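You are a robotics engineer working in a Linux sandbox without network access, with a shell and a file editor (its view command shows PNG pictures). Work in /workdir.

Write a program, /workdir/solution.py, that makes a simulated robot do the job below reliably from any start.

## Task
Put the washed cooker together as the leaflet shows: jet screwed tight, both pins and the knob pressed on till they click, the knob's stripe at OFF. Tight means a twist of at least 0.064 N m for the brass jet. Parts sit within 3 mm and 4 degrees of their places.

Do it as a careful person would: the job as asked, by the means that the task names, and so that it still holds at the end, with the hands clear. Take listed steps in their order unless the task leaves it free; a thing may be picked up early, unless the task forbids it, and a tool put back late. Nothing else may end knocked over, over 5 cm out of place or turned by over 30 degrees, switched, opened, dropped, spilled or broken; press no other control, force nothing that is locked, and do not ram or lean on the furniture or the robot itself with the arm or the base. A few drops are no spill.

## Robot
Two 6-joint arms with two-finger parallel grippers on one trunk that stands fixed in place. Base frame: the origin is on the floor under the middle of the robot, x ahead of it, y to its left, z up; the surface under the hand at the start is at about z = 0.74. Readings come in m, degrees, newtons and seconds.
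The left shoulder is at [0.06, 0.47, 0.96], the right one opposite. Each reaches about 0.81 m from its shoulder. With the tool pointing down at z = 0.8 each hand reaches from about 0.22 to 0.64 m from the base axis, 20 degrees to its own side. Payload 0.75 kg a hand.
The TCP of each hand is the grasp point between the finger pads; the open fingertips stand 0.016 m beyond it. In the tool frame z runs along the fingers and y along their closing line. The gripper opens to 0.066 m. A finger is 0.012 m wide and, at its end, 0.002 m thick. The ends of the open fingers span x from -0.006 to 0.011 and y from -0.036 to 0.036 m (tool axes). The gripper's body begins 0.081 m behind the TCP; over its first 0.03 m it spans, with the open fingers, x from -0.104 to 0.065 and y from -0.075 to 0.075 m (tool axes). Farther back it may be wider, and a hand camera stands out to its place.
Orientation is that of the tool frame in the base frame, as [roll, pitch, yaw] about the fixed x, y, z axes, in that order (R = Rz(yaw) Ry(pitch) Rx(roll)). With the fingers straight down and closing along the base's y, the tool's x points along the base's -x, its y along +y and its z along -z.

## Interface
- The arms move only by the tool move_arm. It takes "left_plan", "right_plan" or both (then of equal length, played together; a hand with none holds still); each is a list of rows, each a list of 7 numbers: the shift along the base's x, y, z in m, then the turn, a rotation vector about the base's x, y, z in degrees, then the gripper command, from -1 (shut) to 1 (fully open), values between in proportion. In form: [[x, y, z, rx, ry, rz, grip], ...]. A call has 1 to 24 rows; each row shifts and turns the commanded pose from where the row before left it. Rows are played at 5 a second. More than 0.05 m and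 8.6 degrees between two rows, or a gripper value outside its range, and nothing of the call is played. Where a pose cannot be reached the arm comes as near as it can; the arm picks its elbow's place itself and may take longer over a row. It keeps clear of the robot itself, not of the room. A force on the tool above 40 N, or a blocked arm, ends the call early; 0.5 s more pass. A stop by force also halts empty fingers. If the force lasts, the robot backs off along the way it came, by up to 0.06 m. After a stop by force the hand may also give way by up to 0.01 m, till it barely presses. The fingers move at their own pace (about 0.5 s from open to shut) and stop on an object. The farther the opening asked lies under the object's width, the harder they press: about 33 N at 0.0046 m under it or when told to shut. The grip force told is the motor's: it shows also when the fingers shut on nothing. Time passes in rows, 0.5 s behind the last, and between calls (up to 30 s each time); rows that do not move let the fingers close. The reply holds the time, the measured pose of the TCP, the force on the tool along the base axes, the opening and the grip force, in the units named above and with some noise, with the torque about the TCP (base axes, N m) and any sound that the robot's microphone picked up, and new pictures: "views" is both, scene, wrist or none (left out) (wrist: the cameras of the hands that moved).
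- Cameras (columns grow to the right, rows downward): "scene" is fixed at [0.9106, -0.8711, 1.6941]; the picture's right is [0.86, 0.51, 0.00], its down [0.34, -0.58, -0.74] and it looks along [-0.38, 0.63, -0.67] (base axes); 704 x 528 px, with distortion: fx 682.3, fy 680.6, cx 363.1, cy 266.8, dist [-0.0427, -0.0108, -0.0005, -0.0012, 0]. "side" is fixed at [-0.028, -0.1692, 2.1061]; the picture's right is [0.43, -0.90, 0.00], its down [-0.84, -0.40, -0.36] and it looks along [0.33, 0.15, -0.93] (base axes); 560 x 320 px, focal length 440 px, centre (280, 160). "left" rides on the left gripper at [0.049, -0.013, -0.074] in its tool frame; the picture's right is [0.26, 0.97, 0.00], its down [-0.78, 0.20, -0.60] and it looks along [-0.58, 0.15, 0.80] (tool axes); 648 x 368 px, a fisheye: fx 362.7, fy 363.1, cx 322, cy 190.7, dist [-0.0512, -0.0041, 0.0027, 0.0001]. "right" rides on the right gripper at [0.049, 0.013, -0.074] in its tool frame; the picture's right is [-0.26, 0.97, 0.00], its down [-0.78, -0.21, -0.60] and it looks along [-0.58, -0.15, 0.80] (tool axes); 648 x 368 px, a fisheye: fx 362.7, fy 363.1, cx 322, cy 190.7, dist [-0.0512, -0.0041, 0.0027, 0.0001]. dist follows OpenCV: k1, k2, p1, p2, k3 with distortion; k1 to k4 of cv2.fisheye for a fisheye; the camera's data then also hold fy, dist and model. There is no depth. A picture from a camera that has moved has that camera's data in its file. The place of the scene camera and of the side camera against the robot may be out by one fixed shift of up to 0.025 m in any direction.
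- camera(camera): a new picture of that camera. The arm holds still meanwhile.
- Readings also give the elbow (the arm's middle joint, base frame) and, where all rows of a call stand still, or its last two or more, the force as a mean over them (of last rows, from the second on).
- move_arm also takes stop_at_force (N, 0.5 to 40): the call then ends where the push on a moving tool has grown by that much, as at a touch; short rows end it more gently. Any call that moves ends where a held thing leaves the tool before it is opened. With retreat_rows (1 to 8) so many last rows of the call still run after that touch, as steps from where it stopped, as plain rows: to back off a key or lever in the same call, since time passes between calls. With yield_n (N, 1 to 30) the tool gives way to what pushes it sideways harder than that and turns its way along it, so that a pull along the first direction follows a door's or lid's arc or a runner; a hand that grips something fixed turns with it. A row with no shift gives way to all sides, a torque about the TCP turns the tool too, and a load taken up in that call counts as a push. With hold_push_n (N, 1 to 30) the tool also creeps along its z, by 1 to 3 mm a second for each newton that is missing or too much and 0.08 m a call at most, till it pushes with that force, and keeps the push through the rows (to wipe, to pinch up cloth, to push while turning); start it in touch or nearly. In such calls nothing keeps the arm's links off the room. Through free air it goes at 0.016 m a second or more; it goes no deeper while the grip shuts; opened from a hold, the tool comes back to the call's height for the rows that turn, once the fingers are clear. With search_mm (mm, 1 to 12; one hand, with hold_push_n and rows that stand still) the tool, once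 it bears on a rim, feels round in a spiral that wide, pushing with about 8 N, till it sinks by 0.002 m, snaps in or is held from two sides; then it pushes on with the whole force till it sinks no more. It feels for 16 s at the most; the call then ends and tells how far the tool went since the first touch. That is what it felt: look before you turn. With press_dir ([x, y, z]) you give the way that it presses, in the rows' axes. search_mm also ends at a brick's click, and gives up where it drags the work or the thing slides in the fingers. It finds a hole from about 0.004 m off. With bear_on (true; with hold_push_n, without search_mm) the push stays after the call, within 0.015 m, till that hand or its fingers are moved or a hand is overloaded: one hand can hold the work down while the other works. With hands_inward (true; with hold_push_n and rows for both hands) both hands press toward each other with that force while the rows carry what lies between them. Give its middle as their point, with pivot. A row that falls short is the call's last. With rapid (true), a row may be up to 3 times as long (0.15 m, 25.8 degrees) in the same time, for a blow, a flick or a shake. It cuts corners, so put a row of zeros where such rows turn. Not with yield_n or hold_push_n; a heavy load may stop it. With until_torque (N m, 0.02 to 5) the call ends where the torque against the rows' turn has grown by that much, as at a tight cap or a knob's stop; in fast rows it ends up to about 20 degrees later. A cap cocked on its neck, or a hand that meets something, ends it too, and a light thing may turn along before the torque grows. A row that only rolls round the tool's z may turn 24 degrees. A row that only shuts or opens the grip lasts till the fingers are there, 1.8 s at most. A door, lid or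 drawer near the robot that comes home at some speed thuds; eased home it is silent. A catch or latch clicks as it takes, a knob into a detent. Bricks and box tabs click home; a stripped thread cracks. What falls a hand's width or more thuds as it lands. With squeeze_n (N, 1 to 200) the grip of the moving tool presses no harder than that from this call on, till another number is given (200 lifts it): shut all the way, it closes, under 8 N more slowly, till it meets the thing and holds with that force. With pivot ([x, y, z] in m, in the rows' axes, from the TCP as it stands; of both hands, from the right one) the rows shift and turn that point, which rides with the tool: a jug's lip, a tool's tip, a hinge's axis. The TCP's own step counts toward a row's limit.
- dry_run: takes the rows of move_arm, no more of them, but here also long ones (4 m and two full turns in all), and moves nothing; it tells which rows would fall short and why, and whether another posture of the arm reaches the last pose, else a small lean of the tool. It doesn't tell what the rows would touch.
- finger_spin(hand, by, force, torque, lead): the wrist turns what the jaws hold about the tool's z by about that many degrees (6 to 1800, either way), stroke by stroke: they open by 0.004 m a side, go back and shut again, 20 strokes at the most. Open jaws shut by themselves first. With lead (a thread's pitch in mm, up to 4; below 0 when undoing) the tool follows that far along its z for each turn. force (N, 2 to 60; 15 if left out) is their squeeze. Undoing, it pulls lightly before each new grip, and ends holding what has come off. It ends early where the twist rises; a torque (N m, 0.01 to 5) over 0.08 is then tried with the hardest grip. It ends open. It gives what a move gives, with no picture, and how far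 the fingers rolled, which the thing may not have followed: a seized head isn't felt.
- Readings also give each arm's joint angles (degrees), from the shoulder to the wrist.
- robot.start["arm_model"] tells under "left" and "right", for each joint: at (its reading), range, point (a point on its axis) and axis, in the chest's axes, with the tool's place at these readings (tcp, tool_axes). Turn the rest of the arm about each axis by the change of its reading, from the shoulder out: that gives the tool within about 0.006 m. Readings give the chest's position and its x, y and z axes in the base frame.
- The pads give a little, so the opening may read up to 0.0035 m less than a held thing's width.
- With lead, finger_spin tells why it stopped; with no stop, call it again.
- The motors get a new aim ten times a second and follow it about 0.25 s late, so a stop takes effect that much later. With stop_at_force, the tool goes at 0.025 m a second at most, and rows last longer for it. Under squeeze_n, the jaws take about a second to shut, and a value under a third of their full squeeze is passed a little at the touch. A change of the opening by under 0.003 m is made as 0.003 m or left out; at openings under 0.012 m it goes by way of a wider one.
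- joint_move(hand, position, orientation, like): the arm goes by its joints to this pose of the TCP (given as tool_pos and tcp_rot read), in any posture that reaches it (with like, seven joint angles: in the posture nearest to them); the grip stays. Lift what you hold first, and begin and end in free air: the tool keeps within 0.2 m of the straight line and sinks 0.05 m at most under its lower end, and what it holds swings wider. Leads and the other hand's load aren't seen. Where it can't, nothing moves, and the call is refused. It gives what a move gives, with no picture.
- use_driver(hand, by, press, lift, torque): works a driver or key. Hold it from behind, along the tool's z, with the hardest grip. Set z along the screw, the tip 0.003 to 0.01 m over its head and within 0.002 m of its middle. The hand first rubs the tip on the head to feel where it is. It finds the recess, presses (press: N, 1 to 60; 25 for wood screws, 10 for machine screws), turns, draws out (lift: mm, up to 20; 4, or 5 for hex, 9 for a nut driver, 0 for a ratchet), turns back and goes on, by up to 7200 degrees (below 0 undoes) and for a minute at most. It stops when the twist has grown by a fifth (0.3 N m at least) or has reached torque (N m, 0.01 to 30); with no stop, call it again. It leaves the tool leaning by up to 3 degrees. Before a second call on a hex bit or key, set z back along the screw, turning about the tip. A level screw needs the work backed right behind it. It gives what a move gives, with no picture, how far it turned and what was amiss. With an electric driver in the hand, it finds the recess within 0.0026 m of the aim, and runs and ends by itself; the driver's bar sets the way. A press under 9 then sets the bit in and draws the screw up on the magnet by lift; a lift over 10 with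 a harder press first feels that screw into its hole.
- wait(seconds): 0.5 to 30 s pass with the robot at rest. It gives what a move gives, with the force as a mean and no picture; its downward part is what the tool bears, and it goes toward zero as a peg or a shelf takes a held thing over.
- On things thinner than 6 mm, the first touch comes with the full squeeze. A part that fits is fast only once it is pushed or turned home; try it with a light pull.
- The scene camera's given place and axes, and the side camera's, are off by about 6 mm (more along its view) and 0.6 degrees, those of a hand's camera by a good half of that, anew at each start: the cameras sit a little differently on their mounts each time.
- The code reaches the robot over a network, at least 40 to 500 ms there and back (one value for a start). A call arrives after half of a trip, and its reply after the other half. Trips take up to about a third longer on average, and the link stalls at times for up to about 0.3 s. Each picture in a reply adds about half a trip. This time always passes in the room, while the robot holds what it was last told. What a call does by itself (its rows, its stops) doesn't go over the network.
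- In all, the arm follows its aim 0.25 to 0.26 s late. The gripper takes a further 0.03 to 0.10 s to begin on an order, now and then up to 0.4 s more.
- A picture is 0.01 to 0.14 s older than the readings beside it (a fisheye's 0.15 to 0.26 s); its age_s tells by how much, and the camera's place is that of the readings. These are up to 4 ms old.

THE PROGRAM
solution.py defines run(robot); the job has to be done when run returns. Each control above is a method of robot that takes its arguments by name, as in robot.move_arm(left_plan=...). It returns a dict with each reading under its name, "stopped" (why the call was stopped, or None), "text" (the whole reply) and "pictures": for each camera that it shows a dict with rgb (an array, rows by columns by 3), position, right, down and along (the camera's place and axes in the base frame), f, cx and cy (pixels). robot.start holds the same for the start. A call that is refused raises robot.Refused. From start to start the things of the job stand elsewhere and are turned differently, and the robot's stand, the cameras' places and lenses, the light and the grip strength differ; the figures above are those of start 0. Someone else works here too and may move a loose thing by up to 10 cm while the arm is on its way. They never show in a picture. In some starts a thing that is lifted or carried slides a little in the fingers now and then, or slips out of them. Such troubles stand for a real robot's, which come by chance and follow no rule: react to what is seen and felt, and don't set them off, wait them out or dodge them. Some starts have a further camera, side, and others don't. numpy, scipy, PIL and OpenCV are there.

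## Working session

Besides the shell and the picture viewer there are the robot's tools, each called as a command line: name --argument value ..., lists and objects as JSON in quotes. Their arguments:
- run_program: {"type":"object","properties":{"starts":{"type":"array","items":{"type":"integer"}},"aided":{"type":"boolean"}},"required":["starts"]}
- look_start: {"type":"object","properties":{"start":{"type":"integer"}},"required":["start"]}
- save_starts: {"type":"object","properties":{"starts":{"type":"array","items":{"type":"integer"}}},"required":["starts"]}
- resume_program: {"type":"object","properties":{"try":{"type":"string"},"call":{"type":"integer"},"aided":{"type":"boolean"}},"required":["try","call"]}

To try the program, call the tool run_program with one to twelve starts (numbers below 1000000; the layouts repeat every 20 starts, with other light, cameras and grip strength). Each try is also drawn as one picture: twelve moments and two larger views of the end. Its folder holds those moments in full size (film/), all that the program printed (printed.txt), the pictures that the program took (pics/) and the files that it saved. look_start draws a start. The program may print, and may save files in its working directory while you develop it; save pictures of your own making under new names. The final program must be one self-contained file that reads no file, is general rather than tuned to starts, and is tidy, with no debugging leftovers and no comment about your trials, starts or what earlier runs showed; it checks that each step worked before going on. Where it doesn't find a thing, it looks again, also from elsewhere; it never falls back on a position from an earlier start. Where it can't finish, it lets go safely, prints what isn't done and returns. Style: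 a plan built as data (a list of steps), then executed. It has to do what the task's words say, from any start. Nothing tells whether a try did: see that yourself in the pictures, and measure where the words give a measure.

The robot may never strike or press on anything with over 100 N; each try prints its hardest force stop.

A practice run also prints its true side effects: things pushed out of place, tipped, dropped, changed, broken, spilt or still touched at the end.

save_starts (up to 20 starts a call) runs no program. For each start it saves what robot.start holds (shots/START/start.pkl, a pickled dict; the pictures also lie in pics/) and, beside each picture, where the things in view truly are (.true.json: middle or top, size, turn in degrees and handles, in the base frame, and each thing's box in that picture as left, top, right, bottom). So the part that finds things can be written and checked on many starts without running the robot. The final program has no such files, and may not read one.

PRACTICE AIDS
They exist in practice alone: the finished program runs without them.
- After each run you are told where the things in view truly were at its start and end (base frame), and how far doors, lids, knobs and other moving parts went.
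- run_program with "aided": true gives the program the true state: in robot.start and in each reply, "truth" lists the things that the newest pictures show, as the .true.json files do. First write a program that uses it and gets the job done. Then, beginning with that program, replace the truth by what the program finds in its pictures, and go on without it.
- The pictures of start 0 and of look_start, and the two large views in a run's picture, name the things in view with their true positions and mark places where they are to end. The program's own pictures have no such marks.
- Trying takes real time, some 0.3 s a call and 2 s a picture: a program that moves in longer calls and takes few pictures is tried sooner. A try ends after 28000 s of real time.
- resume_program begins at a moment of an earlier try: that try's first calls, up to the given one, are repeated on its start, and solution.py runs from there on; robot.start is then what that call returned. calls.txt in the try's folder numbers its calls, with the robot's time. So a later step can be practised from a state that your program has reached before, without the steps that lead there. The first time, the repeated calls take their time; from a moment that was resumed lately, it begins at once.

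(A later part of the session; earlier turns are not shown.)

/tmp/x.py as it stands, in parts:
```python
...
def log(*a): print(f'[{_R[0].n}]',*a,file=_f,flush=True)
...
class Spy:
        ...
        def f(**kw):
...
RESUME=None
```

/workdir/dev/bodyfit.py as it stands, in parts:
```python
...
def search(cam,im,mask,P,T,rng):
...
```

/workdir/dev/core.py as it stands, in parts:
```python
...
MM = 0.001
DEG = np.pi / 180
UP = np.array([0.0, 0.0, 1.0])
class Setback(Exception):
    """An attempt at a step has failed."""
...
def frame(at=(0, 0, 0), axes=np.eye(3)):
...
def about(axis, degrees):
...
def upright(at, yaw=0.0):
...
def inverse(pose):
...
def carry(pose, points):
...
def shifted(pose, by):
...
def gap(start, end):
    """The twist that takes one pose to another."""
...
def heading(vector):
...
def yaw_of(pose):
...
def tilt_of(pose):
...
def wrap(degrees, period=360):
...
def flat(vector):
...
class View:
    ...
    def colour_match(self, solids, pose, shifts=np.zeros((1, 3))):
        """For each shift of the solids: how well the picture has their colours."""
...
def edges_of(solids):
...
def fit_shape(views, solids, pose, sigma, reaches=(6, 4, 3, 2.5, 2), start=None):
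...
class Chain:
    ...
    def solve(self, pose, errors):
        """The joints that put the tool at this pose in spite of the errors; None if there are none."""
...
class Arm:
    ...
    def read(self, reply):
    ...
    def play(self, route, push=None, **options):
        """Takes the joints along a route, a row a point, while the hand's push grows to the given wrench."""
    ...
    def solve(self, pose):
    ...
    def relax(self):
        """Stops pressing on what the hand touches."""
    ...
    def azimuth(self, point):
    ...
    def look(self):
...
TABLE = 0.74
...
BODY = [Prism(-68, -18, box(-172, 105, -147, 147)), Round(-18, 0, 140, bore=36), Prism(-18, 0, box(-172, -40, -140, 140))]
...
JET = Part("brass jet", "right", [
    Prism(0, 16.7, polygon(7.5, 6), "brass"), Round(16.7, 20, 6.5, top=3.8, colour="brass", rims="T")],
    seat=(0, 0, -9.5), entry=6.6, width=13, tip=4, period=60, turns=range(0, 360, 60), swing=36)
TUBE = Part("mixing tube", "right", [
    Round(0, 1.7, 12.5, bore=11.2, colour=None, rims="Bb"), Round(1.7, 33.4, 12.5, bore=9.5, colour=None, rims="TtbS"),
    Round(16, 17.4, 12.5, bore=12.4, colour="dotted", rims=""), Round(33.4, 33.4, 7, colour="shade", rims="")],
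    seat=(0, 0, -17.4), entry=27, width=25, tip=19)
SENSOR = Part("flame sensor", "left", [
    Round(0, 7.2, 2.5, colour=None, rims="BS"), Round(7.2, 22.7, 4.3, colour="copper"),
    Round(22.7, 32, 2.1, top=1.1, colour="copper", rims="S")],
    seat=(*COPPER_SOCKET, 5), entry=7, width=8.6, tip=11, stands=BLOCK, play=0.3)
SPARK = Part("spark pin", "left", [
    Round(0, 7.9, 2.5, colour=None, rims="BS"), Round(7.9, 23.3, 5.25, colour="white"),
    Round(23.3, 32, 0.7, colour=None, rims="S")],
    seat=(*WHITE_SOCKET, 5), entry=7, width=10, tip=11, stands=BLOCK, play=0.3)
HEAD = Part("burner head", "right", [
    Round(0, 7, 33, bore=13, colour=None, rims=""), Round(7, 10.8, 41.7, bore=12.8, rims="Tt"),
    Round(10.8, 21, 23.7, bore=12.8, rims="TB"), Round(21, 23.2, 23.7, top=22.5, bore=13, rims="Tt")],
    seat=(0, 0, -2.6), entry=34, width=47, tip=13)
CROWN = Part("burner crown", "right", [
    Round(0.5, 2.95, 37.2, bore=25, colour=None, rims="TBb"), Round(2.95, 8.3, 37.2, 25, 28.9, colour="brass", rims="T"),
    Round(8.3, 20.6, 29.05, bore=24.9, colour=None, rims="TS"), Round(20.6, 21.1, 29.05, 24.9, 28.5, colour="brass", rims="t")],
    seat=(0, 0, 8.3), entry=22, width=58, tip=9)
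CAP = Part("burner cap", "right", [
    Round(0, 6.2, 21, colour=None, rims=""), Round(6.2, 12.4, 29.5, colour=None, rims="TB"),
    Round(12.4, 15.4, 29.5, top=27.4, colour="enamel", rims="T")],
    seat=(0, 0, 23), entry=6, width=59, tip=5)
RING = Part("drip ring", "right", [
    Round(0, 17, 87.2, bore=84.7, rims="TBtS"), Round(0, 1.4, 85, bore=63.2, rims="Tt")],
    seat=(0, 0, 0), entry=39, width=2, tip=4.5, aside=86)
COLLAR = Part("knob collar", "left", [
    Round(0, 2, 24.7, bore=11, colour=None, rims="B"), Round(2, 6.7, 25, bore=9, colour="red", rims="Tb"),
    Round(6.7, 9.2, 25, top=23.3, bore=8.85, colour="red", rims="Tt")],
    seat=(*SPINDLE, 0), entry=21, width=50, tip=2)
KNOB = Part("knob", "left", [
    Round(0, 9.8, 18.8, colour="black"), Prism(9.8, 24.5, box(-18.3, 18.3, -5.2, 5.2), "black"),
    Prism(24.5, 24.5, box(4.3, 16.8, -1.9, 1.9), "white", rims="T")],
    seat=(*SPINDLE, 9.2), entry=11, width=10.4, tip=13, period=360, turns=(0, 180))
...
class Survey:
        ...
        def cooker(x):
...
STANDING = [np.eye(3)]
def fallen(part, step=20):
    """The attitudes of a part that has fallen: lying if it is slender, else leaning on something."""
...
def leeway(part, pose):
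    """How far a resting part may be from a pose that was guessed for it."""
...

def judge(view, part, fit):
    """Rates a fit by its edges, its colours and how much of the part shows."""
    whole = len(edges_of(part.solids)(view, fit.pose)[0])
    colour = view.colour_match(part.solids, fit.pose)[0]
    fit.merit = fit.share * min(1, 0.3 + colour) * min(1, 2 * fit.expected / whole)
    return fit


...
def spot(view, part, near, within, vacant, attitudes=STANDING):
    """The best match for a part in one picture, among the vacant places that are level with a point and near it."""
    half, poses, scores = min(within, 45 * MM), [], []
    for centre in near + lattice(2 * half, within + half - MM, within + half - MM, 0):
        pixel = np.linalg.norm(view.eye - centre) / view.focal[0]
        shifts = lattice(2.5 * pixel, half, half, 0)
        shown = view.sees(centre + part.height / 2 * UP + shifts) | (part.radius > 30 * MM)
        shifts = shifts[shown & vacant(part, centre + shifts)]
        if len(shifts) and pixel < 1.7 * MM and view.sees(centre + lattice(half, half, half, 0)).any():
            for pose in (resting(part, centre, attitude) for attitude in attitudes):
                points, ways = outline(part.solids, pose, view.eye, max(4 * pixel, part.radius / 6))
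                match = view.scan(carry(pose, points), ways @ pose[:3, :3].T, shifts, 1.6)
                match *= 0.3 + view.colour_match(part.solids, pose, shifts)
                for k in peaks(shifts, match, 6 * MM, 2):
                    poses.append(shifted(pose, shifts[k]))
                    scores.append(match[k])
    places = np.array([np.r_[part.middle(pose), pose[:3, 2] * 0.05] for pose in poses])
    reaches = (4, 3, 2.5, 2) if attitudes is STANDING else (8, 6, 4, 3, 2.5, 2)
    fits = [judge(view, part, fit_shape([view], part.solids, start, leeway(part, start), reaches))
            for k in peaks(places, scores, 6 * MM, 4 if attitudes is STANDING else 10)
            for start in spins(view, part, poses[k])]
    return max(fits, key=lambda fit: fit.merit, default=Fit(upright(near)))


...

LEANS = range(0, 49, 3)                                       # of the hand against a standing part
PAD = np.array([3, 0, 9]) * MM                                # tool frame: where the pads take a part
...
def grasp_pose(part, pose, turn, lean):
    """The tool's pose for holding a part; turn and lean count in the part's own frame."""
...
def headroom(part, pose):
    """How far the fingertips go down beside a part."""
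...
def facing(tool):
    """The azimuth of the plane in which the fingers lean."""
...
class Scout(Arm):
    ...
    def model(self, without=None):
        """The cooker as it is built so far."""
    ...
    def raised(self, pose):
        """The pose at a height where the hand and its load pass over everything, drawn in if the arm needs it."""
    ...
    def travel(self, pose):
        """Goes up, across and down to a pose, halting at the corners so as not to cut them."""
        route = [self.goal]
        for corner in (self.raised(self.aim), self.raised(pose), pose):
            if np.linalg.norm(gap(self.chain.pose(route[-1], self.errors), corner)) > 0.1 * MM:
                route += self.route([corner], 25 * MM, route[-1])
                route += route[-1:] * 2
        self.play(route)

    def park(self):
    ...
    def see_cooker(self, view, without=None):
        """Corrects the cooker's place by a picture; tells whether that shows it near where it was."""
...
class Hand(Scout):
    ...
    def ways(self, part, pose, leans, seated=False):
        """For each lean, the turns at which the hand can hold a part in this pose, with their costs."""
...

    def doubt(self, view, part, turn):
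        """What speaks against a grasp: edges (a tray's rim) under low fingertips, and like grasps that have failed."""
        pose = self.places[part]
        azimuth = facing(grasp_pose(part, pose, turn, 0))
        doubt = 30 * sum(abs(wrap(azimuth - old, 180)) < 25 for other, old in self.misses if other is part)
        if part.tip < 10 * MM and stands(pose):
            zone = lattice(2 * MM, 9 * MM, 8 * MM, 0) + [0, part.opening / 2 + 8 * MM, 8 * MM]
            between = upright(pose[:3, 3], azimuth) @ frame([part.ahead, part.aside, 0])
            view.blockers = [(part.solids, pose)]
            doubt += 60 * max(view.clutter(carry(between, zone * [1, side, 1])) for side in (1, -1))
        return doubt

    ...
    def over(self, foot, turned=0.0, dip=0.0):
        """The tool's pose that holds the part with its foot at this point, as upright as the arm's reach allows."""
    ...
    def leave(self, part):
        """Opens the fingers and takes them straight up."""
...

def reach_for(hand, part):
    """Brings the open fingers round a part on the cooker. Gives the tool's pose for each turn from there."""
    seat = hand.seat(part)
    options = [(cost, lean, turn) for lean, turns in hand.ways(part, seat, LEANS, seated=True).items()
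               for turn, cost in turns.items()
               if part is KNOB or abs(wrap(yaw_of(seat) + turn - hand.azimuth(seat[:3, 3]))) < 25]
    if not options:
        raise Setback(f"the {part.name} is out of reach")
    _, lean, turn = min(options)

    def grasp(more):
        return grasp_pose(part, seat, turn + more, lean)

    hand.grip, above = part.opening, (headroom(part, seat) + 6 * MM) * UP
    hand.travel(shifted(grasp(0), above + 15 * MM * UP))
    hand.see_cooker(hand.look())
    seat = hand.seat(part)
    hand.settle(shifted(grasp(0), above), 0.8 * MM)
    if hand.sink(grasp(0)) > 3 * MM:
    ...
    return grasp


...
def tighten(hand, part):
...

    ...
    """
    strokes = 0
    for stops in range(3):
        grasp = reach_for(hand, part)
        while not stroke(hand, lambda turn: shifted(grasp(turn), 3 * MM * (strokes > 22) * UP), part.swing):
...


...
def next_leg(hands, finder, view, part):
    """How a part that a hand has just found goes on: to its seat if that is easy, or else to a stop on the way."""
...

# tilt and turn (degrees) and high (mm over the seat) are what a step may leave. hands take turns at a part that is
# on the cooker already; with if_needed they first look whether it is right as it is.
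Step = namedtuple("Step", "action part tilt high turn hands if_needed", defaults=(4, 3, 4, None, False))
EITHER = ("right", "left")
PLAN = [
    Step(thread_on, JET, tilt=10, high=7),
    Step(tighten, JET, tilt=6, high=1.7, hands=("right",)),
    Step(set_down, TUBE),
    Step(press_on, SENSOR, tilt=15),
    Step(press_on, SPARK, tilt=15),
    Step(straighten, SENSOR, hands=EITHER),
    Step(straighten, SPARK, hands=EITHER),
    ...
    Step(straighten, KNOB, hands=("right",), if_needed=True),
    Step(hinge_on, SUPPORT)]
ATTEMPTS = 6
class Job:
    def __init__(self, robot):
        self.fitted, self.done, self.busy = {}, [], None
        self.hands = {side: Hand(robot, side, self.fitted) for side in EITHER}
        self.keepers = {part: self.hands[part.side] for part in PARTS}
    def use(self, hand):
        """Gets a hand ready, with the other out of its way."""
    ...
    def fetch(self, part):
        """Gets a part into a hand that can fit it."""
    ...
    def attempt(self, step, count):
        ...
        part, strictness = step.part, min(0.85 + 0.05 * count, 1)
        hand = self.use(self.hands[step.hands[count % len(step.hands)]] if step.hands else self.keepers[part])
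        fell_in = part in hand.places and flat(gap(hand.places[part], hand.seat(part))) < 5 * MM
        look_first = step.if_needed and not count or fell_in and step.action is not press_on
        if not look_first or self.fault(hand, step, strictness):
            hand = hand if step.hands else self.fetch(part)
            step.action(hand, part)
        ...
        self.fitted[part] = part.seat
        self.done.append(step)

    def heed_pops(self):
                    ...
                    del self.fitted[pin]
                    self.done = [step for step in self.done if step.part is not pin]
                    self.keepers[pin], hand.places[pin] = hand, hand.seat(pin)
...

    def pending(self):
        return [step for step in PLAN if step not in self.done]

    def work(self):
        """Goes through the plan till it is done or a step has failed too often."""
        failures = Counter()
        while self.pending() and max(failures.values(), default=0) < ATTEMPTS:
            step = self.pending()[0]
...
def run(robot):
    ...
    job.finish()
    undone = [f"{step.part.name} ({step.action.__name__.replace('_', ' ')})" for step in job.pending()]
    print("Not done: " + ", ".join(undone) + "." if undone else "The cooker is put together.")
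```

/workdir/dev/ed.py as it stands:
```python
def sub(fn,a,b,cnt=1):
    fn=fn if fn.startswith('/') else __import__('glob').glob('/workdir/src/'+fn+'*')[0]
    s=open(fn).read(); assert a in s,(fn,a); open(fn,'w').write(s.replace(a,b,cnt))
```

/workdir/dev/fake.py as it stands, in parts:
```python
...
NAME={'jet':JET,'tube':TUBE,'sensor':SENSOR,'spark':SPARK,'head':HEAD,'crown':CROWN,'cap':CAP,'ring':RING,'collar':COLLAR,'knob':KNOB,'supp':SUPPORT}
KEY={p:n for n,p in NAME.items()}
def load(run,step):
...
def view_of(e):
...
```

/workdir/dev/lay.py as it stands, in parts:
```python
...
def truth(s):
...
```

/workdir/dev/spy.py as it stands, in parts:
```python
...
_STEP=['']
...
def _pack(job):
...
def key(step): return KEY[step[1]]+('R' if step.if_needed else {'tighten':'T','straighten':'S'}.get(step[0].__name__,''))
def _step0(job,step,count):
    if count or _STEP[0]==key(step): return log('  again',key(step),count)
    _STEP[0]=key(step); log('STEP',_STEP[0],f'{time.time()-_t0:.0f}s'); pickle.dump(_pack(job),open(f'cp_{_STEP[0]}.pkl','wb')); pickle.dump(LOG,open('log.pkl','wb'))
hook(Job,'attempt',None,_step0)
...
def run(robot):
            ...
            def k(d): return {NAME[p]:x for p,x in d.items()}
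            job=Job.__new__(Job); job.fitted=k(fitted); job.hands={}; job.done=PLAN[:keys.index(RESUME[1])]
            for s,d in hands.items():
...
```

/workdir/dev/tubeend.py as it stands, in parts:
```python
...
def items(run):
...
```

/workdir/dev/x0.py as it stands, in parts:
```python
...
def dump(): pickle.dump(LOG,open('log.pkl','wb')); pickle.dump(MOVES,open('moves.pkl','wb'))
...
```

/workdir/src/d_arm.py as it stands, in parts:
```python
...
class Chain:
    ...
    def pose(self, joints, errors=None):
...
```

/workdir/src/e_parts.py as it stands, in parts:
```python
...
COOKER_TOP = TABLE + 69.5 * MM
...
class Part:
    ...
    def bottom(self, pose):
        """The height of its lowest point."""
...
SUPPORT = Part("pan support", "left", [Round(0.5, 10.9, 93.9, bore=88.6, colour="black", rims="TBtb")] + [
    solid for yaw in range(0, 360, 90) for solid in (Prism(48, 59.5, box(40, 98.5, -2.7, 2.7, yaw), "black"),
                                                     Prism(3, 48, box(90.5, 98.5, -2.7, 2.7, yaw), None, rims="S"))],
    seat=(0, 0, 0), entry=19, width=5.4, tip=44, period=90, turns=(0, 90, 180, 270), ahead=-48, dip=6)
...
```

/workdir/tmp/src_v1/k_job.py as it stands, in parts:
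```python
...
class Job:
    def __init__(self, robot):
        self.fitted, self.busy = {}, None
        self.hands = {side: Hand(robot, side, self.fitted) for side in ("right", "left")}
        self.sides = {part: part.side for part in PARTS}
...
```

View /workdir/tmp/a.png

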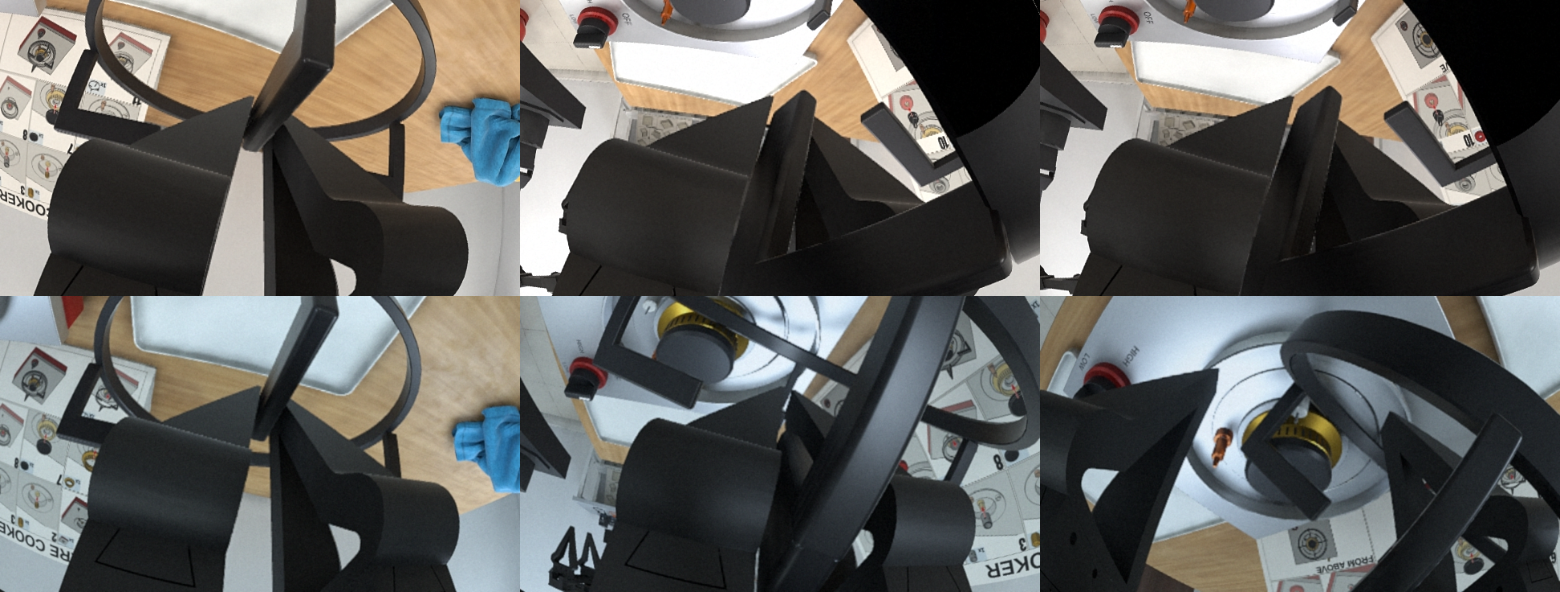

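```bash
cd /workdir/dev; python3 - <<'EOF'
from fake import *
np.set_printoptions(suppress=True,precision=0,linewidth=200)
for s in (45,117,50,51,58):
    run=f'043_start{s}'; L=pickle.load(open(f'/workdir/runs/{run}/log.pkl','rb')); h=load(run,'supp')['left']
    es=[e for e in L if e['part']=='supp'][:2]
    h.goal=es[0]['joints']; h.part=SUPPORT; h.held=es[0]['held']; h.grip=0; out=[]
    h.play=lambda r:out.extend(r)
    h.travel(es[1]['tool'])
    P=[h.chain.pose(j,h.errors)@h.held for j in out]
    print(s,len(out),'tilt',np.array([tilt_of(p) for p in P]),'\n   bottom',np.array([SUPPORT.bottom(p)-COOKER_TOP for p in P])*1e3,'\n   dist',np.array([flat(p[:3,3]-h.cooker[:3,3]) for p in P])*1e3)
EOF
grep -n "def route" -A22 /workdir/tmp/src_v1/d_arm.py | head -40; grep -n "pan support" -A4 /workdir/tmp/src_v1/e_parts.py
```

```text
45 22 tilt [ 1.  1.  1.  1.  4.  7.  9. 12. 13. 15. 16. 16. 16. 15. 13. 11.  8.  4.  2.  6.  6.  6.] 
   bottom [52. 60. 60. 60. 55. 50. 45. 41. 38. 37. 36. 36. 39. 42. 48. 55. 63. 74. 82. 81. 81. 81.] 
   dist [335. 335. 335. 335. 318. 301. 284. 266. 247. 228. 209. 190. 170. 151. 131. 112.  94.  77.  62.  52.  52.  52.]
117 22 tilt [1. 1. 1. 1. 2. 4. 5. 6. 7. 7. 7. 7. 6. 5. 3. 2. 4. 4. 4. 4. 4. 4.] 
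   bottom [55. 60. 60. 60. 56. 53. 50. 48. 46. 46. 46. 48. 50. 53. 57. 61. 60. 60. 60. 59. 59. 59.] 
   dist [323. 323. 323. 323. 302. 280. 258. 237. 215. 193. 171. 150. 129. 109.  90.  73.  59.  59.  59.  59.  59.  59.]
50 23 tilt [1. 1. 1. 1. 1. 1. 1. 1. 1. 1. 1. 1. 1. 1. 1. 1. 1. 1. 1. 1. 1. 1. 1.] 
   bottom [55. 60. 60. 60. 60. 60. 60. 60. 60. 60. 60. 60. 60. 60. 60. 60. 60. 60. 60. 47. 34. 34. 34.] 
   dist [310. 310. 310. 310. 285. 259. 234. 209. 184. 160. 136. 112.  89.  66.  44.  22.   2.   2.   2.   2.   2.   2.   2.]
51 23 tilt [1. 1. 1. 1. 0. 0. 0. 0. 0. 0. 0. 0. 0. 0. 0. 0. 0. 0. 0. 0. 0. 0. 0.] 
   bottom [55. 60. 60. 60. 60. 60. 60. 61. 61. 61. 61. 61. 61. 61. 61. 61. 60. 60. 60. 48. 35. 35. 35.] 
   dist [317. 317. 317. 317. 292. 268. 243. 219. 194. 169. 145. 120.  96.  71.  47.  22.   3.   3.   3.   3.   3.   3.   3.]
58 22 tilt [1. 1. 1. 1. 1. 1. 1. 1. 1. 1. 1. 1. 1. 1. 1. 1. 1. 1. 1. 1. 1. 1.] 
   bottom [52. 60. 60. 60. 61. 61. 61. 61. 61. 62. 61. 61. 61. 61. 61. 60. 60. 60. 47. 33. 33. 33.] 
   dist [305. 305. 305. 305. 279. 254. 229. 203. 178. 152. 127. 101.  76.  50.  25.   3.   3.   3.   3.   3.   3.   3.]
159:    def route(self, poses, step, start=None):
160-        """Joints that take the TCP along straight lines through these poses, step apart."""
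161-        route = [self.goal if start is None else start]
162-        for pose in poses:
163-            first, last = route[-1], self.solve(pose)
164-            if last is None:
165-                raise Setback(f"the {self.side} arm cannot reach {np.round(pose[:3, 3], 3)}")
166-            here = self.chain.pose(first, self.errors)
167-            twist = gap(here, pose)
168-            count = 1 + int(max(np.linalg.norm(twist[:3]) / step, np.linalg.norm(twist[3:]) / min(8 * step, 7 * DEG),
169-                                abs(last - first).max() / (9 * DEG)))
170-            for share in np.arange(1, count) / count:
171-                blend = first + share * (last - first)
172-                axes = self.chain.pose(blend, self.errors)[:3, :3]
173-                straight = self.solve(frame(here[:3, 3] + share * twist[:3], axes))
174-                route.append(blend if straight is None else straight)
175-            route.append(last)
176-        return route[1:]
177-
178-    def move(self, *poses, step=25 * MM, linger=0):
179-        route = self.route(poses, step)
180-        self.play(route + route[-1:] * linger)
181-
81:SUPPORT = Part("pan support", "left", [Round(0.5, 10.9, 93.9, bore=88.6, colour="black", rims="TBtb")] + [
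82-    solid for yaw in range(0, 360, 90) for solid in (Prism(48, 59.5, box(40, 98.5, -2.7, 2.7, yaw), "black"),
83-                                                     Prism(3, 48, box(90.5, 98.5, -2.7, 2.7, yaw), None, rims="S"))],
84-    seat=(0, 0, 0), entry=19, width=5.4, tip=44, period=90, turns=(0, 90, 180, 270), ahead=-48, dip=6)
85-PARTS = [RING, SUPPORT, HEAD, CROWN, CAP, COLLAR, KNOB, TUBE, JET, SENSOR, SPARK]
```

```bash
cd /workdir; python3 - <<'EOF'
import re,glob,numpy as np
for d in sorted(glob.glob('runs/043*')+glob.glob('runs/037*')):
    step='';o=[]
    for l in open(d+'/log.txt'):
        m=re.search(r'STEP (\w+)',l)
        if m: step=m.group(1); k=0
        if 'pick lean' in l: k=0
        m=re.search(r'^\[(\d+)\]\s+held \[([^\]]*)\]',l)
        if m:
            v=np.array(m.group(2).split(),float); k+=1
            if k>1 and (np.linalg.norm(v[:3])>1.5 or np.linalg.norm(v[3:])>2): o.append(f'{step}#{k}:{np.linalg.norm(v[:3]):.1f}mm/{np.linalg.norm(v[3:]):.0f}d')
        if 'left the tool' in l and 'STOP' in l: o.append(step+':OUT')
    print(d[5:],' '.join(o))
EOF
grep -A22 "STEP supp" runs/043_start58/log.txt | cut -c1-150 | head -8; grep "pick lean" runs/043_start5[01]/log.txt | tail -12 | grep -E "\[7[0-9][0-9]\]"; for d in runs/037*; do grep -A6 "STEP supp" $d/log.txt | grep "pick lean"; done
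```

```text
037_start20 
037_start21 spark#3:1.5mm/4d
037_start24 head#2:3.7mm/1d head#3:2.2mm/0d head:OUT collar#3:0.9mm/9d
037_start25 tube#2:3.8mm/1d ring#2:4.5mm/1d ring#4:5.2mm/1d ring#6:9.2mm/4d ring:OUT
037_start26 ring#2:1.8mm/2d
037_start27 spark#3:0.9mm/2d head#3:1.1mm/4d
037_start28 jetT:OUT crown#2:0.5mm/2d knob#2:5.5mm/5d supp#2:5.4mm/4d
037_start29 jet:OUT jet:OUT jetT:OUT jetT:OUT sensor#4:0.5mm/2d sensor#5:2.2mm/7d collar#3:0.8mm/8d
037_start30 
037_start31 sensor#3:0.9mm/3d supp#2:3.0mm/3d
037_start32 head#2:2.1mm/1d crown#2:0.7mm/3d
037_start38 jet#2:1.3mm/4d crown#2:4.1mm/4d cap#2:0.7mm/3d knob#4:1.3mm/2d knob:OUT supp#3:5.7mm/5d supp#4:1.9mm/2d supp#6:4.8mm/4d
043_start117 sensor#3:0.8mm/3d spark#3:1.1mm/2d supp#2:20.0mm/16d supp#3:5.2mm/1d
043_start45 sensor#3:1.5mm/5d head#3:0.8mm/3d supp:OUT
043_start50 ring#2:4.0mm/1d
043_start51 cap#2:6.0mm/1d ring#3:5.9mm/1d
043_start52 
043_start58 supp#2:1.5mm/2d
[798] STEP supp 1487s
[802]   find_cooker left [-0.1  0.3  0.   0.   0.  -0.5]
[805]     spot False 0.78 0.78 at [501.1 354.8 743.5] tilt 0 -135
[805]   found left [501.1 354.8 743.5] T-err [-6.8  0.1 -0.5] yaw 1 Ttilt 0 looks 1
[805]   leg 12 left seat (3,) 0s
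[805]   pick lean 3 azimuth 5 radial -15 facing -4 radial -45
[809]   settle 3 [ 0.   0.5  0.3  0.1 -0.1 -0.1]
[816]   sink [-0.4 -0.3 -0.  -0.2 -0.3  0.1] F [-0.1, 0.3, 2.7] 257/0.73 694/0.75
runs/043_start50/log.txt:[721]   pick lean 0 azimuth 1 radial -17 facing -88 radial -49
runs/043_start51/log.txt:[742]   pick lean 3 azimuth -1 radial -17 facing -5 radial -49
[921]   pick lean 21 azimuth -1 radial -17 facing -5 radial -45
[739]   pick lean 21 azimuth 13 radial -14 facing -1 radial -45
[880]   pick lean 15 azimuth 0 radial -17 facing -88 radial -46
[891]   pick lean 42 azimuth 12 radial -18 facing -91 radial -46
[752]   pick lean 24 azimuth 3 radial -21 facing -89 radial -47
[851]   pick lean 18 azimuth -1 radial -26 facing -93 radial -51
[735]   pick lean 27 azimuth 16 radial -22 facing -4 radial -49
[881]   pick lean 21 azimuth 2 radial -26 facing -94 radial -54
[792]   pick lean 0 azimuth 1 radial -17 facing -88 radial -49
[995]   pick lean 3 azimuth -1 radial -18 facing -5 radial -49
[886]   pick lean 0 azimuth 9 radial -17 facing -91 radial -53
[899]   pick lean 3 azimuth 5 radial -15 facing -3 radial -45
```

```bash
cd /workdir/dev; python3 - <<'EOF'
from fake import *
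np.set_printoptions(suppress=True,precision=0,linewidth=200)
for s,face in ((45,-90),(117,-86),(50,-88)):
    run=f'043_start{s}'; L=pickle.load(open(f'/workdir/runs/{run}/log.pkl','rb')); h=load(run,'supp')['left']
    es=[e for e in L if e['part']=='supp'][:2]
    h.cooker=es[0]['cooker']; h.goal=es[0]['joints']; h.part=SUPPORT; h.held=es[1]['held']; h.grip=0; out=[]
    h.bearing=about('z',-90); h.play=lambda r:out.extend(r)
    h.travel(h.over(h.cooker[:3,3]+0.041*UP))
    P=[h.chain.pose(j,h.errors)@h.held for j in out]
    print(s,len(out),'tilt',np.array([tilt_of(p) for p in P]),'\n   toward',np.array([heading(p[:3,2]) for p in P]),'\n   bottom',np.array([SUPPORT.bottom(p)-COOKER_TOP for p in P])*1e3,'\n   dist',np.array([flat(p[:3,3]-h.cooker[:3,3]) for p in P])*1e3,'\n',np.array(out)[[0,10,-1]]/DEG)
EOF
grep -n "def raised" -A16 /workdir/tmp/src_v1/*.py | cut -d- -f3- | head -40
```

```text
45 25 tilt [ 0.  0.  0.  0.  4.  7. 10. 12. 14. 16. 18. 18. 19. 18. 17. 15. 12.  9.  5.  0.  0.  0.  0.  0.  0.] 
   toward [-70. -70. -70. -70. -40. -37. -36. -36. -36. -36. -37. -39. -40. -42. -44. -46. -48. -51. -53.  37.  37.  37.  36.  36.  36.] 
   bottom [53. 60. 60. 60. 53. 46. 39. 32. 27. 22. 19. 17. 16. 17. 20. 24. 31. 39. 49. 60. 60. 60. 41. 41. 41.] 
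   dist [335. 335. 335. 335. 317. 298. 279. 260. 240. 219. 198. 176. 155. 133. 110.  88.  66.  44.  22.   0.   0.   0.   0.   0.   0.] 
 [[ 32.  11. 111. -46.  38.  82.]
 [ 36.  25.  82. -11.  53.  23.]
 [ 34.  52.  44.  35.  65. -61.]]
117 23 tilt [0. 0. 0. 0. 2. 4. 5. 6. 7. 8. 8. 8. 8. 7. 6. 4. 2. 0. 0. 0. 0. 0. 0.] 
   toward [ -55.  -54.  -54.  -54.  -36.  -37.  -38.  -39.  -40.  -42.  -43.  -45.  -47.  -49.  -52.  -54.  -57. -157. -157. -157. -156. -156. -156.] 
   bottom [58. 60. 60. 60. 56. 52. 48. 45. 43. 41. 40. 40. 41. 43. 46. 50. 55. 60. 60. 60. 41. 41. 41.] 
   dist [323. 323. 323. 323. 301. 278. 255. 232. 209. 185. 162. 138. 114.  91.  68.  45.  22.   0.   0.   0.   0.   0.   0.] 
 [[ 31.   8. 110. -24.  45.  54.]
 [ 37.  24.  84.  -3.  56.   4.]
 [ 40.  47.  49.  20.  68. -51.]]
50 22 tilt [1. 1. 1. 1. 1. 1. 1. 1. 1. 1. 0. 0. 0. 0. 0. 0. 0. 0. 0. 0. 0. 0.] 
   toward [-10. -10. -10. -10. -13. -17. -20. -23. -27. -30. -33. -37. -40. -44. -47. -51. 158. 158. 158. 154. 154. 154.] 
   bottom [55. 60. 60. 60. 60. 60. 60. 60. 60. 60. 60. 60. 60. 60. 60. 60. 60. 60. 60. 41. 41. 41.] 
   dist [309. 309. 309. 309. 284. 259. 233. 209. 184. 159. 135. 112.  88.  65.  43.  21.   0.   0.   0.   0.   0.   0.] 
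 [[ 19.  10. 103.   2.  66.  18.]
 [ 36.  22.  84.   2.  73. -13.]
 [ 46.  41.  55.   2.  83. -43.]]
/workdir/tmp/src_v1/h_scout.py:27:    def raised(self, pose):
        """The pose at a height where the hand and its load pass over everything, drawn in if the arm needs it."""
        safe = COOKER_TOP + max(solid.high for solid in self.model()) + 22 * MM
        lowest = carry(pose, hand_points(self.grip))[:, 2].min()
        if self.part:
            lowest = min(lowest, (pose @ self.held)[2, 3])
        inward = unit((self.chain.shoulder - pose[:3, 3]) * [1, 1, 0])
        options = (shifted(pose, max(0, safe - lowest) * UP + back * MM * inward) for back in range(0, 80, 4))
        return next((option for option in options if self.solve(option) is not None), pose)

    def travel(self, pose):
        self.move(self.raised(self.aim), self.raised(pose), pose, linger=1)

    def park(self):
        self.travel(frame([0.33, 0.4 * self.sign, 0.97], hand_axes(-15 * self.sign)))

    def look_at(self, point, distance, lean=0, aside=0, roll=0):
```

```bash
cd /workdir/dev; python3 - <<'EOF'
from ed import sub
sub('h_scout','''        route = [self.goal]
        for corner in (self.raised(self.aim), self.raised(pose), pose):
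            if np.linalg.norm(gap(self.chain.pose(route[-1], self.errors), corner)) > 0.1 * MM:
                route += self.route([corner], 25 * MM, route[-1])
                route += route[-1:] * 2
        self.play(route)
''','''        def aloft(joints):      # the hand and its load may tip on the way across
            higher = self.solve(self.raised(self.chain.pose(joints, self.errors)))
            return joints if higher is None else higher

        route = [self.goal]
        for corner, across in ((self.raised(self.aim), False), (self.raised(pose), True), (pose, False)):
            if np.linalg.norm(gap(self.chain.pose(route[-1], self.errors), corner)) > 0.1 * MM:
                stretch = self.route([corner], 25 * MM, route[-1])
                route += [aloft(joints) for joints in stretch] if across else stretch
                route += route[-1:] * 2
        self.play(route)
''')
sub('i_hand','''    def doubt(self''','''    def grips(self, part):
        """The leans and turns at which the hand can take hold of a part in its seat, the easiest first."""
        seat = self.seat(part)
        options = sorted((cost, lean, turn) for lean, turns in self.ways(part, seat, LEANS, seated=True).items()
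                         for turn, cost in turns.items())
        return [(lean, turn) for _, lean, turn in options
                if part is KNOB or abs(wrap(yaw_of(seat) + turn - self.azimuth(seat[:3, 3]))) < 25]

    def doubt(self''')
sub('j_fit','''def reach_for(hand, part):
    """Brings the open fingers round a part on the cooker. Gives the tool's pose for each turn from there."""
    seat = hand.seat(part)
    options = [(cost, lean, turn) for lean, turns in hand.ways(part, seat, LEANS, seated=True).items()
               for turn, cost in turns.items()
               if part is KNOB or abs(wrap(yaw_of(seat) + turn - hand.azimuth(seat[:3, 3]))) < 25]
    if not options:
        raise Setback(f"the {part.name} is out of reach")
    _, lean, turn = min(options)

    def grasp(more):
        return grasp_pose(part, seat, turn + more, lean)

    hand.grip, above = part.opening, (headroom(part, seat) + 6 * MM) * UP
    hand.travel(shifted(grasp(0), above + 15 * MM * UP))
    hand.see_cooker(hand.look())
    seat = hand.seat(part)
    hand.settle''','''def easiest_grip(hand, part):
    for grip in hand.grips(part):
        return grip
    raise Setback(f"the {part.name} is out of reach")


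def reach_for(hand, part, lean, turn):
    """Brings the open fingers round a part on the cooker. Gives the tool's pose for each turn from there."""
    def grasp(more):
        return grasp_pose(part, hand.seat(part), turn + more, lean)

    hand.grip, above = part.opening, (headroom(part, hand.seat(part)) + 6 * MM) * UP
    hand.travel(shifted(grasp(0), above + 15 * MM * UP))
    hand.see_cooker(hand.look())
    hand.settle''')
sub('j_fit','''    reach_for(hand, part)
    hand.relax()''','''    reach_for(hand, part, *easiest_grip(hand, part))
    hand.relax()''')
sub('j_fit','''    strokes = 0
    for stops in range(3):
        grasp = reach_for(hand, part)''','''    grip, strokes = easiest_grip(hand, part), 0
    for _ in range(3):
        grasp = reach_for(hand, part, *grip)''')
sub('k_job','''# tilt and turn (degrees) and high (mm over the seat) are what a step may leave. hands take turns at a part that is
# on the cooker already; with if_needed they first look whether it is right as it is.
Step = namedtuple("Step", "action part tilt high turn hands if_needed", defaults=(4, 3, 4, None, False))
EITHER = ("right", "left")
''','''# tilt and turn (degrees) and high (mm over the seat) are what a step may leave. Unless it is to fetch its part, that is
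# on the cooker already; with if_needed a hand first looks whether it is right as it is.
Step = namedtuple("Step", "action part tilt high turn fetch if_needed", defaults=(4, 3, 4, True, False))
''')
s=open('/workdir/src/k_job.py').read()
s=s.replace('hands=("right",)','fetch=False').replace('hands=EITHER','fetch=False').replace('for side in EITHER','for side in ("right", "left")')
open('/workdir/src/k_job.py','w').write(s)
sub('k_job','''        hand = self.use(self.hands[step.hands[count % len(step.hands)]] if step.hands else self.keepers[part])
''','''        able = [hand for hand in self.hands.values() if not step.fetch and hand.grips(part)] or [self.keepers[part]]
        hand = self.use(able[count % len(able)])
''')
sub('k_job','''hand = hand if step.hands else self.fetch(part)''','''hand = self.fetch(part) if step.fetch else hand''')
EOF
cat ../src/*.py > core.py; cat > feas.py <<'EOF'
from fake import *
import sys
H=load('043_start51','jet'); L=pickle.load(open('/workdir/runs/043_start51/log.pkl','rb')); v=view_of(L[-1])
base={s:dict(h.places) for s,h in H.items()}; c0={s:h.cooker for s,h in H.items()}
order=[JET,TUBE,SENSOR,SPARK,HEAD,CROWN,CAP,RING,COLLAR,KNOB,SUPPORT]
for x,y,yaw in eval(sys.argv[1]):
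    F=H['left'].fitted; F.clear(); o=''
    for s,h in H.items():
        h.cooker=upright([x,y,COOKER_TOP],yaw)@frame([0.0247,0,0]); h.doubt=lambda *a:0
        h.places={p:shifted(q,[x-0.436,y-0.029,0]) for p,q in base[s].items()}
    for p in order:
        h=H[p.side]
        try:
            leg=next_leg(H.values(),h,v,p); o+=f" {KEY[p]}:{leg.lean}"+('' if leg.goal.pose is None else '>'+leg.goal.taker.side[0])+('!' if leg.cost>100 else '')
        except Setback: o+=f' {KEY[p]}:NONE'
        h.places.pop(p); F[p]=p.seat
        if p in(JET,KNOB): o+='('+''.join(s[0] for s,g in H.items() if g.grips(p))+')'
        if p in(SPARK,RING,SUPPORT): o+='('+','.join(''.join(s[0] for s,g in H.items() if g.grips(q)) for q in(SENSOR,SPARK))+')'
    print(x,y,yaw,o,flush=True)
EOF
(python3 feas.py "[(.52,.08,0),(.52,-.08,0),(.40,.08,0),(.40,-.08,0),(.52,0,4),(.47,.07,0)]" &  python3 feas.py "[(.5,.05,90),(.5,-.05,90),(.5,0.05,-90),(.5,-.05,-90),(.47,0,180),(.5,.05,45)]"; wait)
```

```text
0.52 0.08 0  jet:21>l(l) tube:48 sensor:12 spark:0(rl,l) head:48 crown:48 cap:48 ring:39(rl,l) collar:6 knob:12(rl) supp:12(rl,l)
0.5 0.05 90  jet:0>l(l) tube:36 sensor:21 spark:6(rl,rl) head:36 crown:36 cap:36 ring:27(rl,r) collar:3>r! knob:NONE() supp:3(l,r)
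0.52 -0.08 0  jet:15(r) tube:15 sensor:NONE spark:30(r,rl) head:15 crown:15 cap:15 ring:0(r,rl) collar:48 knob:9>r(r) supp:NONE(r,l)
0.5 -0.05 90  jet:15(rl) tube:15 sensor:42 spark:27(rl,rl) head:15 crown:15 cap:15 ring:0(r,r) collar:0>r knob:0>r(r) supp:30(r,r)
0.4 0.08 0  jet:30(rl) tube:24 sensor:0 spark:0(rl,rl) head:27 crown:24 cap:24 ring:0(rl,l) collar:3 knob:0(rl) supp:0(rl,l)
0.5 0.05 -90  jet:30(rl) tube:27 sensor:0 spark:15(rl,rl) head:27 crown:27 cap:27 ring:6(rl,) collar:0 knob:0(l) supp:15(l,)
0.5 -0.05 -90  jet:6(r) tube:6 sensor:21 spark:36(rl,rl) head:6 crown:6 cap:6 ring:0(rl,rl) collar:0 knob:0(rl) supp:45(l,r)
0.4 -0.08 0  jet:0(rl) tube:0 sensor:27 spark:9(rl,rl) head:0 crown:0 cap:0 ring:0(r,l) collar:30 knob:0>r(r) supp:24(r,l)
0.47 0 180  jet:9(rl) tube:9 sensor:9 spark:24(rl,rl) head:12 crown:12 cap:12 ring:0(rl,l) collar:18 knob:24(l) supp:6(r,l)
0.52 0 4  jet:36(rl) tube:30 sensor:30 spark:15(rl,rl) head:30 crown:30 cap:30 ring:18(r,rl) collar:27 knob:6>r(r) supp:33(r,l)
0.5 0.05 45  jet:0>l(l) tube:39 sensor:21 spark:0(rl,rl) head:39 crown:39 cap:39 ring:30(rl,rl) collar:36 knob:0>r(r) supp:6(r,rl)
0.47 0.07 0  jet:12>l(l) tube:33 sensor:6 spark:0(rl,rl) head:36 crown:36 cap:36 ring:27(rl,l) collar:0 knob:0(rl) supp:0(rl,l)
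```

```bash
cd /workdir/dev; python3 - <<'EOF'
from ed import sub
sub('f_zfind','range(0, 49, 3)','range(0, 55, 3)')
sub('k_job','''    Step(hinge_on, SUPPORT)]''','''    Step(hinge_on, SUPPORT),
    Step(straighten, SENSOR, fetch=False, if_needed=True),
    Step(straighten, SPARK, fetch=False, if_needed=True)]''')
sub('k_job','self.fitted, self.done, self.busy = {}, [], None','self.fitted, self.pending, self.busy = {}, list(PLAN), None')
sub('k_job','self.done.append(step)','self.pending.pop(0)')
sub('k_job','self.done = [step for step in self.done if step.part is not pin]','self.pending[:0] = [step for step in PLAN if step.part is pin and not step.if_needed]')
sub('k_job','''    def pending(self):
        return [step for step in PLAN if step not in self.done]

''','')
s=open('/workdir/src/k_job.py').read().replace('.pending()','.pending'); open('/workdir/src/k_job.py','w').write(s)
sub('/workdir/dev/spy.py','job.done=PLAN[:keys.index(RESUME[1])]','job.pending=PLAN[keys.index(RESUME[1]):]')
sub('/workdir/dev/spy.py','job.pending()','job.pending')
sub('/workdir/dev/spy.py',"""    _STEP[0]=key(step); log('STEP',_STEP[0],f'{time.time()-_t0:.0f}s'); pickle.dump(_pack(job),open(f'cp_{_STEP[0]}.pkl','wb'));""","""    _STEP[0]=key(step); log('STEP',_STEP[0],f'{time.time()-_t0:.0f}s'); _os.path.exists(f'cp_{_STEP[0]}.pkl') or pickle.dump(_pack(job),open(f'cp_{_STEP[0]}.pkl','wb'));""")
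from lay import truth
print([(s,*truth(s)['body']['centre'][:2]) for s in range(20)])
EOF
cat ../src/*.py > core.py; (python3 feas.py "[(.52,.08,0),(.52,-.08,0),(.51,-.07,-4)]" &  python3 feas.py "[(.5,.05,90),(.51,-.07,4),(.465,.07,0)]"; wait)
```

```text
0.52 0.08 0  jet:21>l(l) tube:48 sensor:12 spark:0(rl,l) head:48 crown:48 cap:48 ring:39(rl,l) collar:6 knob:12(rl) supp:12(rl,l)
0.5 0.05 90  jet:0>l(l) tube:36 sensor:21 spark:6(rl,rl) head:36 crown:36 cap:36 ring:27(rl,r) collar:3>r! knob:NONE() supp:3(l,r)
0.52 -0.08 0  jet:15(r) tube:15 sensor:NONE spark:30(r,rl) head:15 crown:15 cap:15 ring:0(r,rl) collar:48 knob:9>r(r) supp:NONE(r,l)
0.51 -0.07 4  jet:15(r) tube:15 sensor:45 spark:27(rl,rl) head:15 crown:15 cap:15 ring:0(r,rl) collar:45 knob:6>r(r) supp:48(r,l)
0.51 -0.07 -4  jet:15(r) tube:15 sensor:42 spark:27(rl,rl) head:15 crown:15 cap:15 ring:0(r,rl) collar:39 knob:3>r(r) supp:NONE(r,l)
0.465 0.07 0  jet:12>l(l) tube:33 sensor:6 spark:0(rl,rl) head:33 crown:33 cap:33 ring:24(rl,l) collar:0 knob:0(rl) supp:0(rl,l)Traceback (most recent call last):
  File "<stdin>", line 2, in <module>
  File "/workdir/dev/ed.py", line 3, in sub
    s=open(fn).read(); assert a in s,(fn,a); open(fn,'w').write(s.replace(a,b,cnt))
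                              ^^^^^^
AssertionError: ('/workdir/src/f_zfind.py', 'range(0, 49, 3)')
```

```bash
cd /workdir/dev; python3 - <<'EOF'
from ed import sub
sub('g_work','range(0, 49, 3)','range(0, 55, 3)')
sub('k_job','''    Step(hinge_on, SUPPORT)]''','''    Step(hinge_on, SUPPORT),
    Step(straighten, SENSOR, fetch=False, if_needed=True),
    Step(straighten, SPARK, fetch=False, if_needed=True)]''')
sub('k_job','self.fitted, self.done, self.busy = {}, [], None','self.fitted, self.pending, self.busy = {}, list(PLAN), None')
sub('k_job','self.done.append(step)','self.pending.pop(0)')
sub('k_job','self.done = [step for step in self.done if step.part is not pin]','self.pending[:0] = [step for step in PLAN if step.part is pin and not step.if_needed]')
sub('k_job','''    def pending(self):
        return [step for step in PLAN if step not in self.done]

''','')
s=open('/workdir/src/k_job.py').read().replace('.pending()','.pending'); open('/workdir/src/k_job.py','w').write(s)
sub('/workdir/dev/spy.py','job.done=PLAN[:keys.index(RESUME[1])]','job.pending=PLAN[keys.index(RESUME[1]):]')
sub('/workdir/dev/spy.py','job.pending()','job.pending')
sub('/workdir/dev/spy.py',"""    _STEP[0]=key(step); log('STEP',_STEP[0],f'{time.time()-_t0:.0f}s'); pickle.dump(_pack(job),open(f'cp_{_STEP[0]}.pkl','wb'));""","""    _STEP[0]=key(step); log('STEP',_STEP[0],f'{time.time()-_t0:.0f}s'); _os.path.exists(f'cp_{_STEP[0]}.pkl') or pickle.dump(_pack(job),open(f'cp_{_STEP[0]}.pkl','wb'));""")
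from lay import truth
print([(s,*truth(s)['body']['centre'][:2]) for s in range(20)])
EOF
cat ../src/*.py > core.py; (python3 feas.py "[(.52,-.08,0),(.51,-.07,-4)]" &  python3 feas.py "[(.5,.05,90),(.477,.028,87)]"; wait)
```

```text
[(0, 0.495, 0.034), (1, 0.49, 0.025), (2, 0.41, -0.058), (3, 0.45, -0.029), (4, 0.48, 0.024), (5, 0.51, -0.02), (6, 0.468, -0.012), (7, 0.436, -0.015), (8, 0.456, -0.025), (9, 0.431, -0.029), (10, 0.408, 0.028), (11, 0.436, 0.029), (12, 0.465, 0.07), (13, 0.491, -0.07), (14, 0.472, -0.022), (15, 0.442, 0.035), (16, 0.442, 0.025), (17, 0.471, -0.024), (18, 0.477, 0.028), (19, 0.477, 0.038)]
0.52 -0.08 0  jet:15(r) tube:15 sensor:51 spark:30(rl,rl) head:15 crown:15 cap:15 ring:0(r,rl) collar:48 knob:9>r(r) supp:NONE(r,l)
0.5 0.05 90  jet:0>l(l) tube:36 sensor:21 spark:6(rl,rl) head:36 crown:36 cap:36 ring:27(rl,r) collar:3>r! knob:NONE() supp:3(l,r)
0.51 -0.07 -4  jet:15(r) tube:15 sensor:42 spark:27(rl,rl) head:15 crown:15 cap:15 ring:0(r,rl) collar:39 knob:3>r(r) supp:NONE(r,l)
0.477 0.028 87  jet:33(rl) tube:27 sensor:21 spark:6(rl,rl) head:27 crown:30 cap:27 ring:15(rl,r) collar:3>r knob:3>r(r) supp:0(l,r)
```

```bash
cd /workdir/dev; python3 - <<'EOF'
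from ed import sub
sub('f_zfind','''def judge(view, part, fit):
    """Rates a fit by its edges, its colours and how much of the part shows."""
    whole = len(edges_of(part.solids)(view, fit.pose)[0])
    colour = view.colour_match(part.solids, fit.pose)[0]
    fit.merit = fit.share * min(1, 0.3 + colour) * min(1, 2 * fit.expected / whole)
    return fit
''','''def judge(views, part, start, reaches):
    """Fits a resting part to pictures, and rates the fit by its edges, its colours and how much of the part shows."""
    fit = fit_shape(views, part.solids, start, leeway(part, start), reaches)
    whole = sum(len(edges_of(part.solids)(view, fit.pose)[0]) for view in views)
    colour = np.mean([view.colour_match(part.solids, fit.pose)[0] for view in views])
    fit.merit = fit.share * min(1, 0.3 + colour) * min(1, 2 * fit.expected / whole)
    return fit
''')
sub('f_zfind','''    fits = [judge(view, part, fit_shape([view], part.solids, start, leeway(part, start), reaches))
''','''    fits = [judge([view], part, start, reaches)
''')
EOF
cat ../src/*.py > core.py; cat > st.py <<'EOF'
from fake import *
import glob,sys,os
np.set_printoptions(suppress=True,precision=0,linewidth=200)
def tcooker(T):
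    t=T['body']; return upright([*t['centre'][:2],COOKER_TOP],t['yaw']+90)@frame([24.7*MM,0,0])
def cases():
    for run in sorted(glob.glob('/workdir/runs/041*')):
        L=pickle.load(open(f'{run}/log.pkl','rb'))
        for i,e in enumerate(L):
            if e['tag']=='close' and L[i-1]['tag']!='close':
                k=e['step']; t=e['truth'][k]; H=load(run[-11:],k); h=H[e['side']]; p=NAME[k]
                h.cooker=e['cooker']; h.places={NAME[a]:b for a,b in e['places'].items() if a!=k}; h.strays={p}; h.fitted.clear()
                true=carry(h.cooker@inverse(tcooker(e['truth'])),t['centre'])
                yield run[-2:]+k,H,h,p,L[i:i+3],L[i-1],t,true
if __name__=='__main__':
    for n,(name,H,h,p,es,drop,t,true) in enumerate(cases()):
        if n%2!=int(sys.argv[1]): continue
        t0=time.time(); views=[view_of(e) for e in es]
        for v in views: v.blockers=[(BODY+h.model(p),h.cooker)]
        on=t['foot_top_z'][0]>0.8; near=np.r_[true[:2]+[.005,-.004],COOKER_TOP+MM if on else TABLE+2*MM]
        def vac(part,pts): return np.ones(len(pts),bool)
        res={}
        for iv,v in enumerate(views):
            for lev in (0,12,24):
                for ia,att in enumerate((STANDING,fallen(p,30))):
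                    res[iv,lev,ia]=spot(v,p,near+lev*MM*UP,30*MM,vac,att)
        pickle.dump({k:(f.pose,f.merit) for k,f in res.items()},open(f'/workdir/tmp/st_{name}.pkl','wb'))
        print(name,f'{time.time()-t0:.0f}s',end='; ',flush=True)
EOF
python3 - <<'EOF'
from st import *
for name,H,h,p,es,drop,t,true in list(cases())[:2]:
    print(name,[ (round(wrap(facing(e['tool'])-h.azimuth(true))),round(np.linalg.norm(e['pose'][:3,3]-true)*1e3)) for e in es])
EOF
export OMP_NUM_THREADS=1 OPENBLAS_NUM_THREADS=1; (timeout 570 python3 st.py 0 & timeout 570 python3 st.py 1; wait)
```

```text
43jet [(0, 169), (-25, 220), (26, 224)]
43tube [(-1, 170), (-25, 214), (25, 217)]
43tube 5s; 43jet 6s; 43crown 8s; 43head 8s; 43ring 5s; 43cap 6s; 43spark 3s; 43sensor 4s; 43collar 7s; 43knob 23s; 44jet 5s; 44crown 9s; 44sensor 4s; 44collar 7s; 43supp 47s; 44head 8s; 44cap 5s; 44spark 3s; 44knob 22s; 44supp 49s; 46jet 5s; 46tube 4s; 46head 9s; 46crown 9s; 46sensor 4s; 46cap 6s; 46spark 3s; 46collar 7s; 46knob 21s; 47jet 6s; 47head 8s; 47ring 5s; 47spark 4s; 46supp 48s; 47tube 5s; 47cap 6s; 47sensor 4s; 47collar 6s; 48jet 5s; 48head 9s; 47supp 47s; 48cap 6s; 48tube 5s; 48sensor 4s; 48collar 7s; 48crown 8s; 48ring 6s; 48spark 3s; 48knob 22s; 49jet 5s; 49head 8s; 48supp 46s; 49cap 6s; 49tube 5s; 49sensor 4s; 49crown 8s; 49collar 8s; 49ring 5s; 49spark 3s; 
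```

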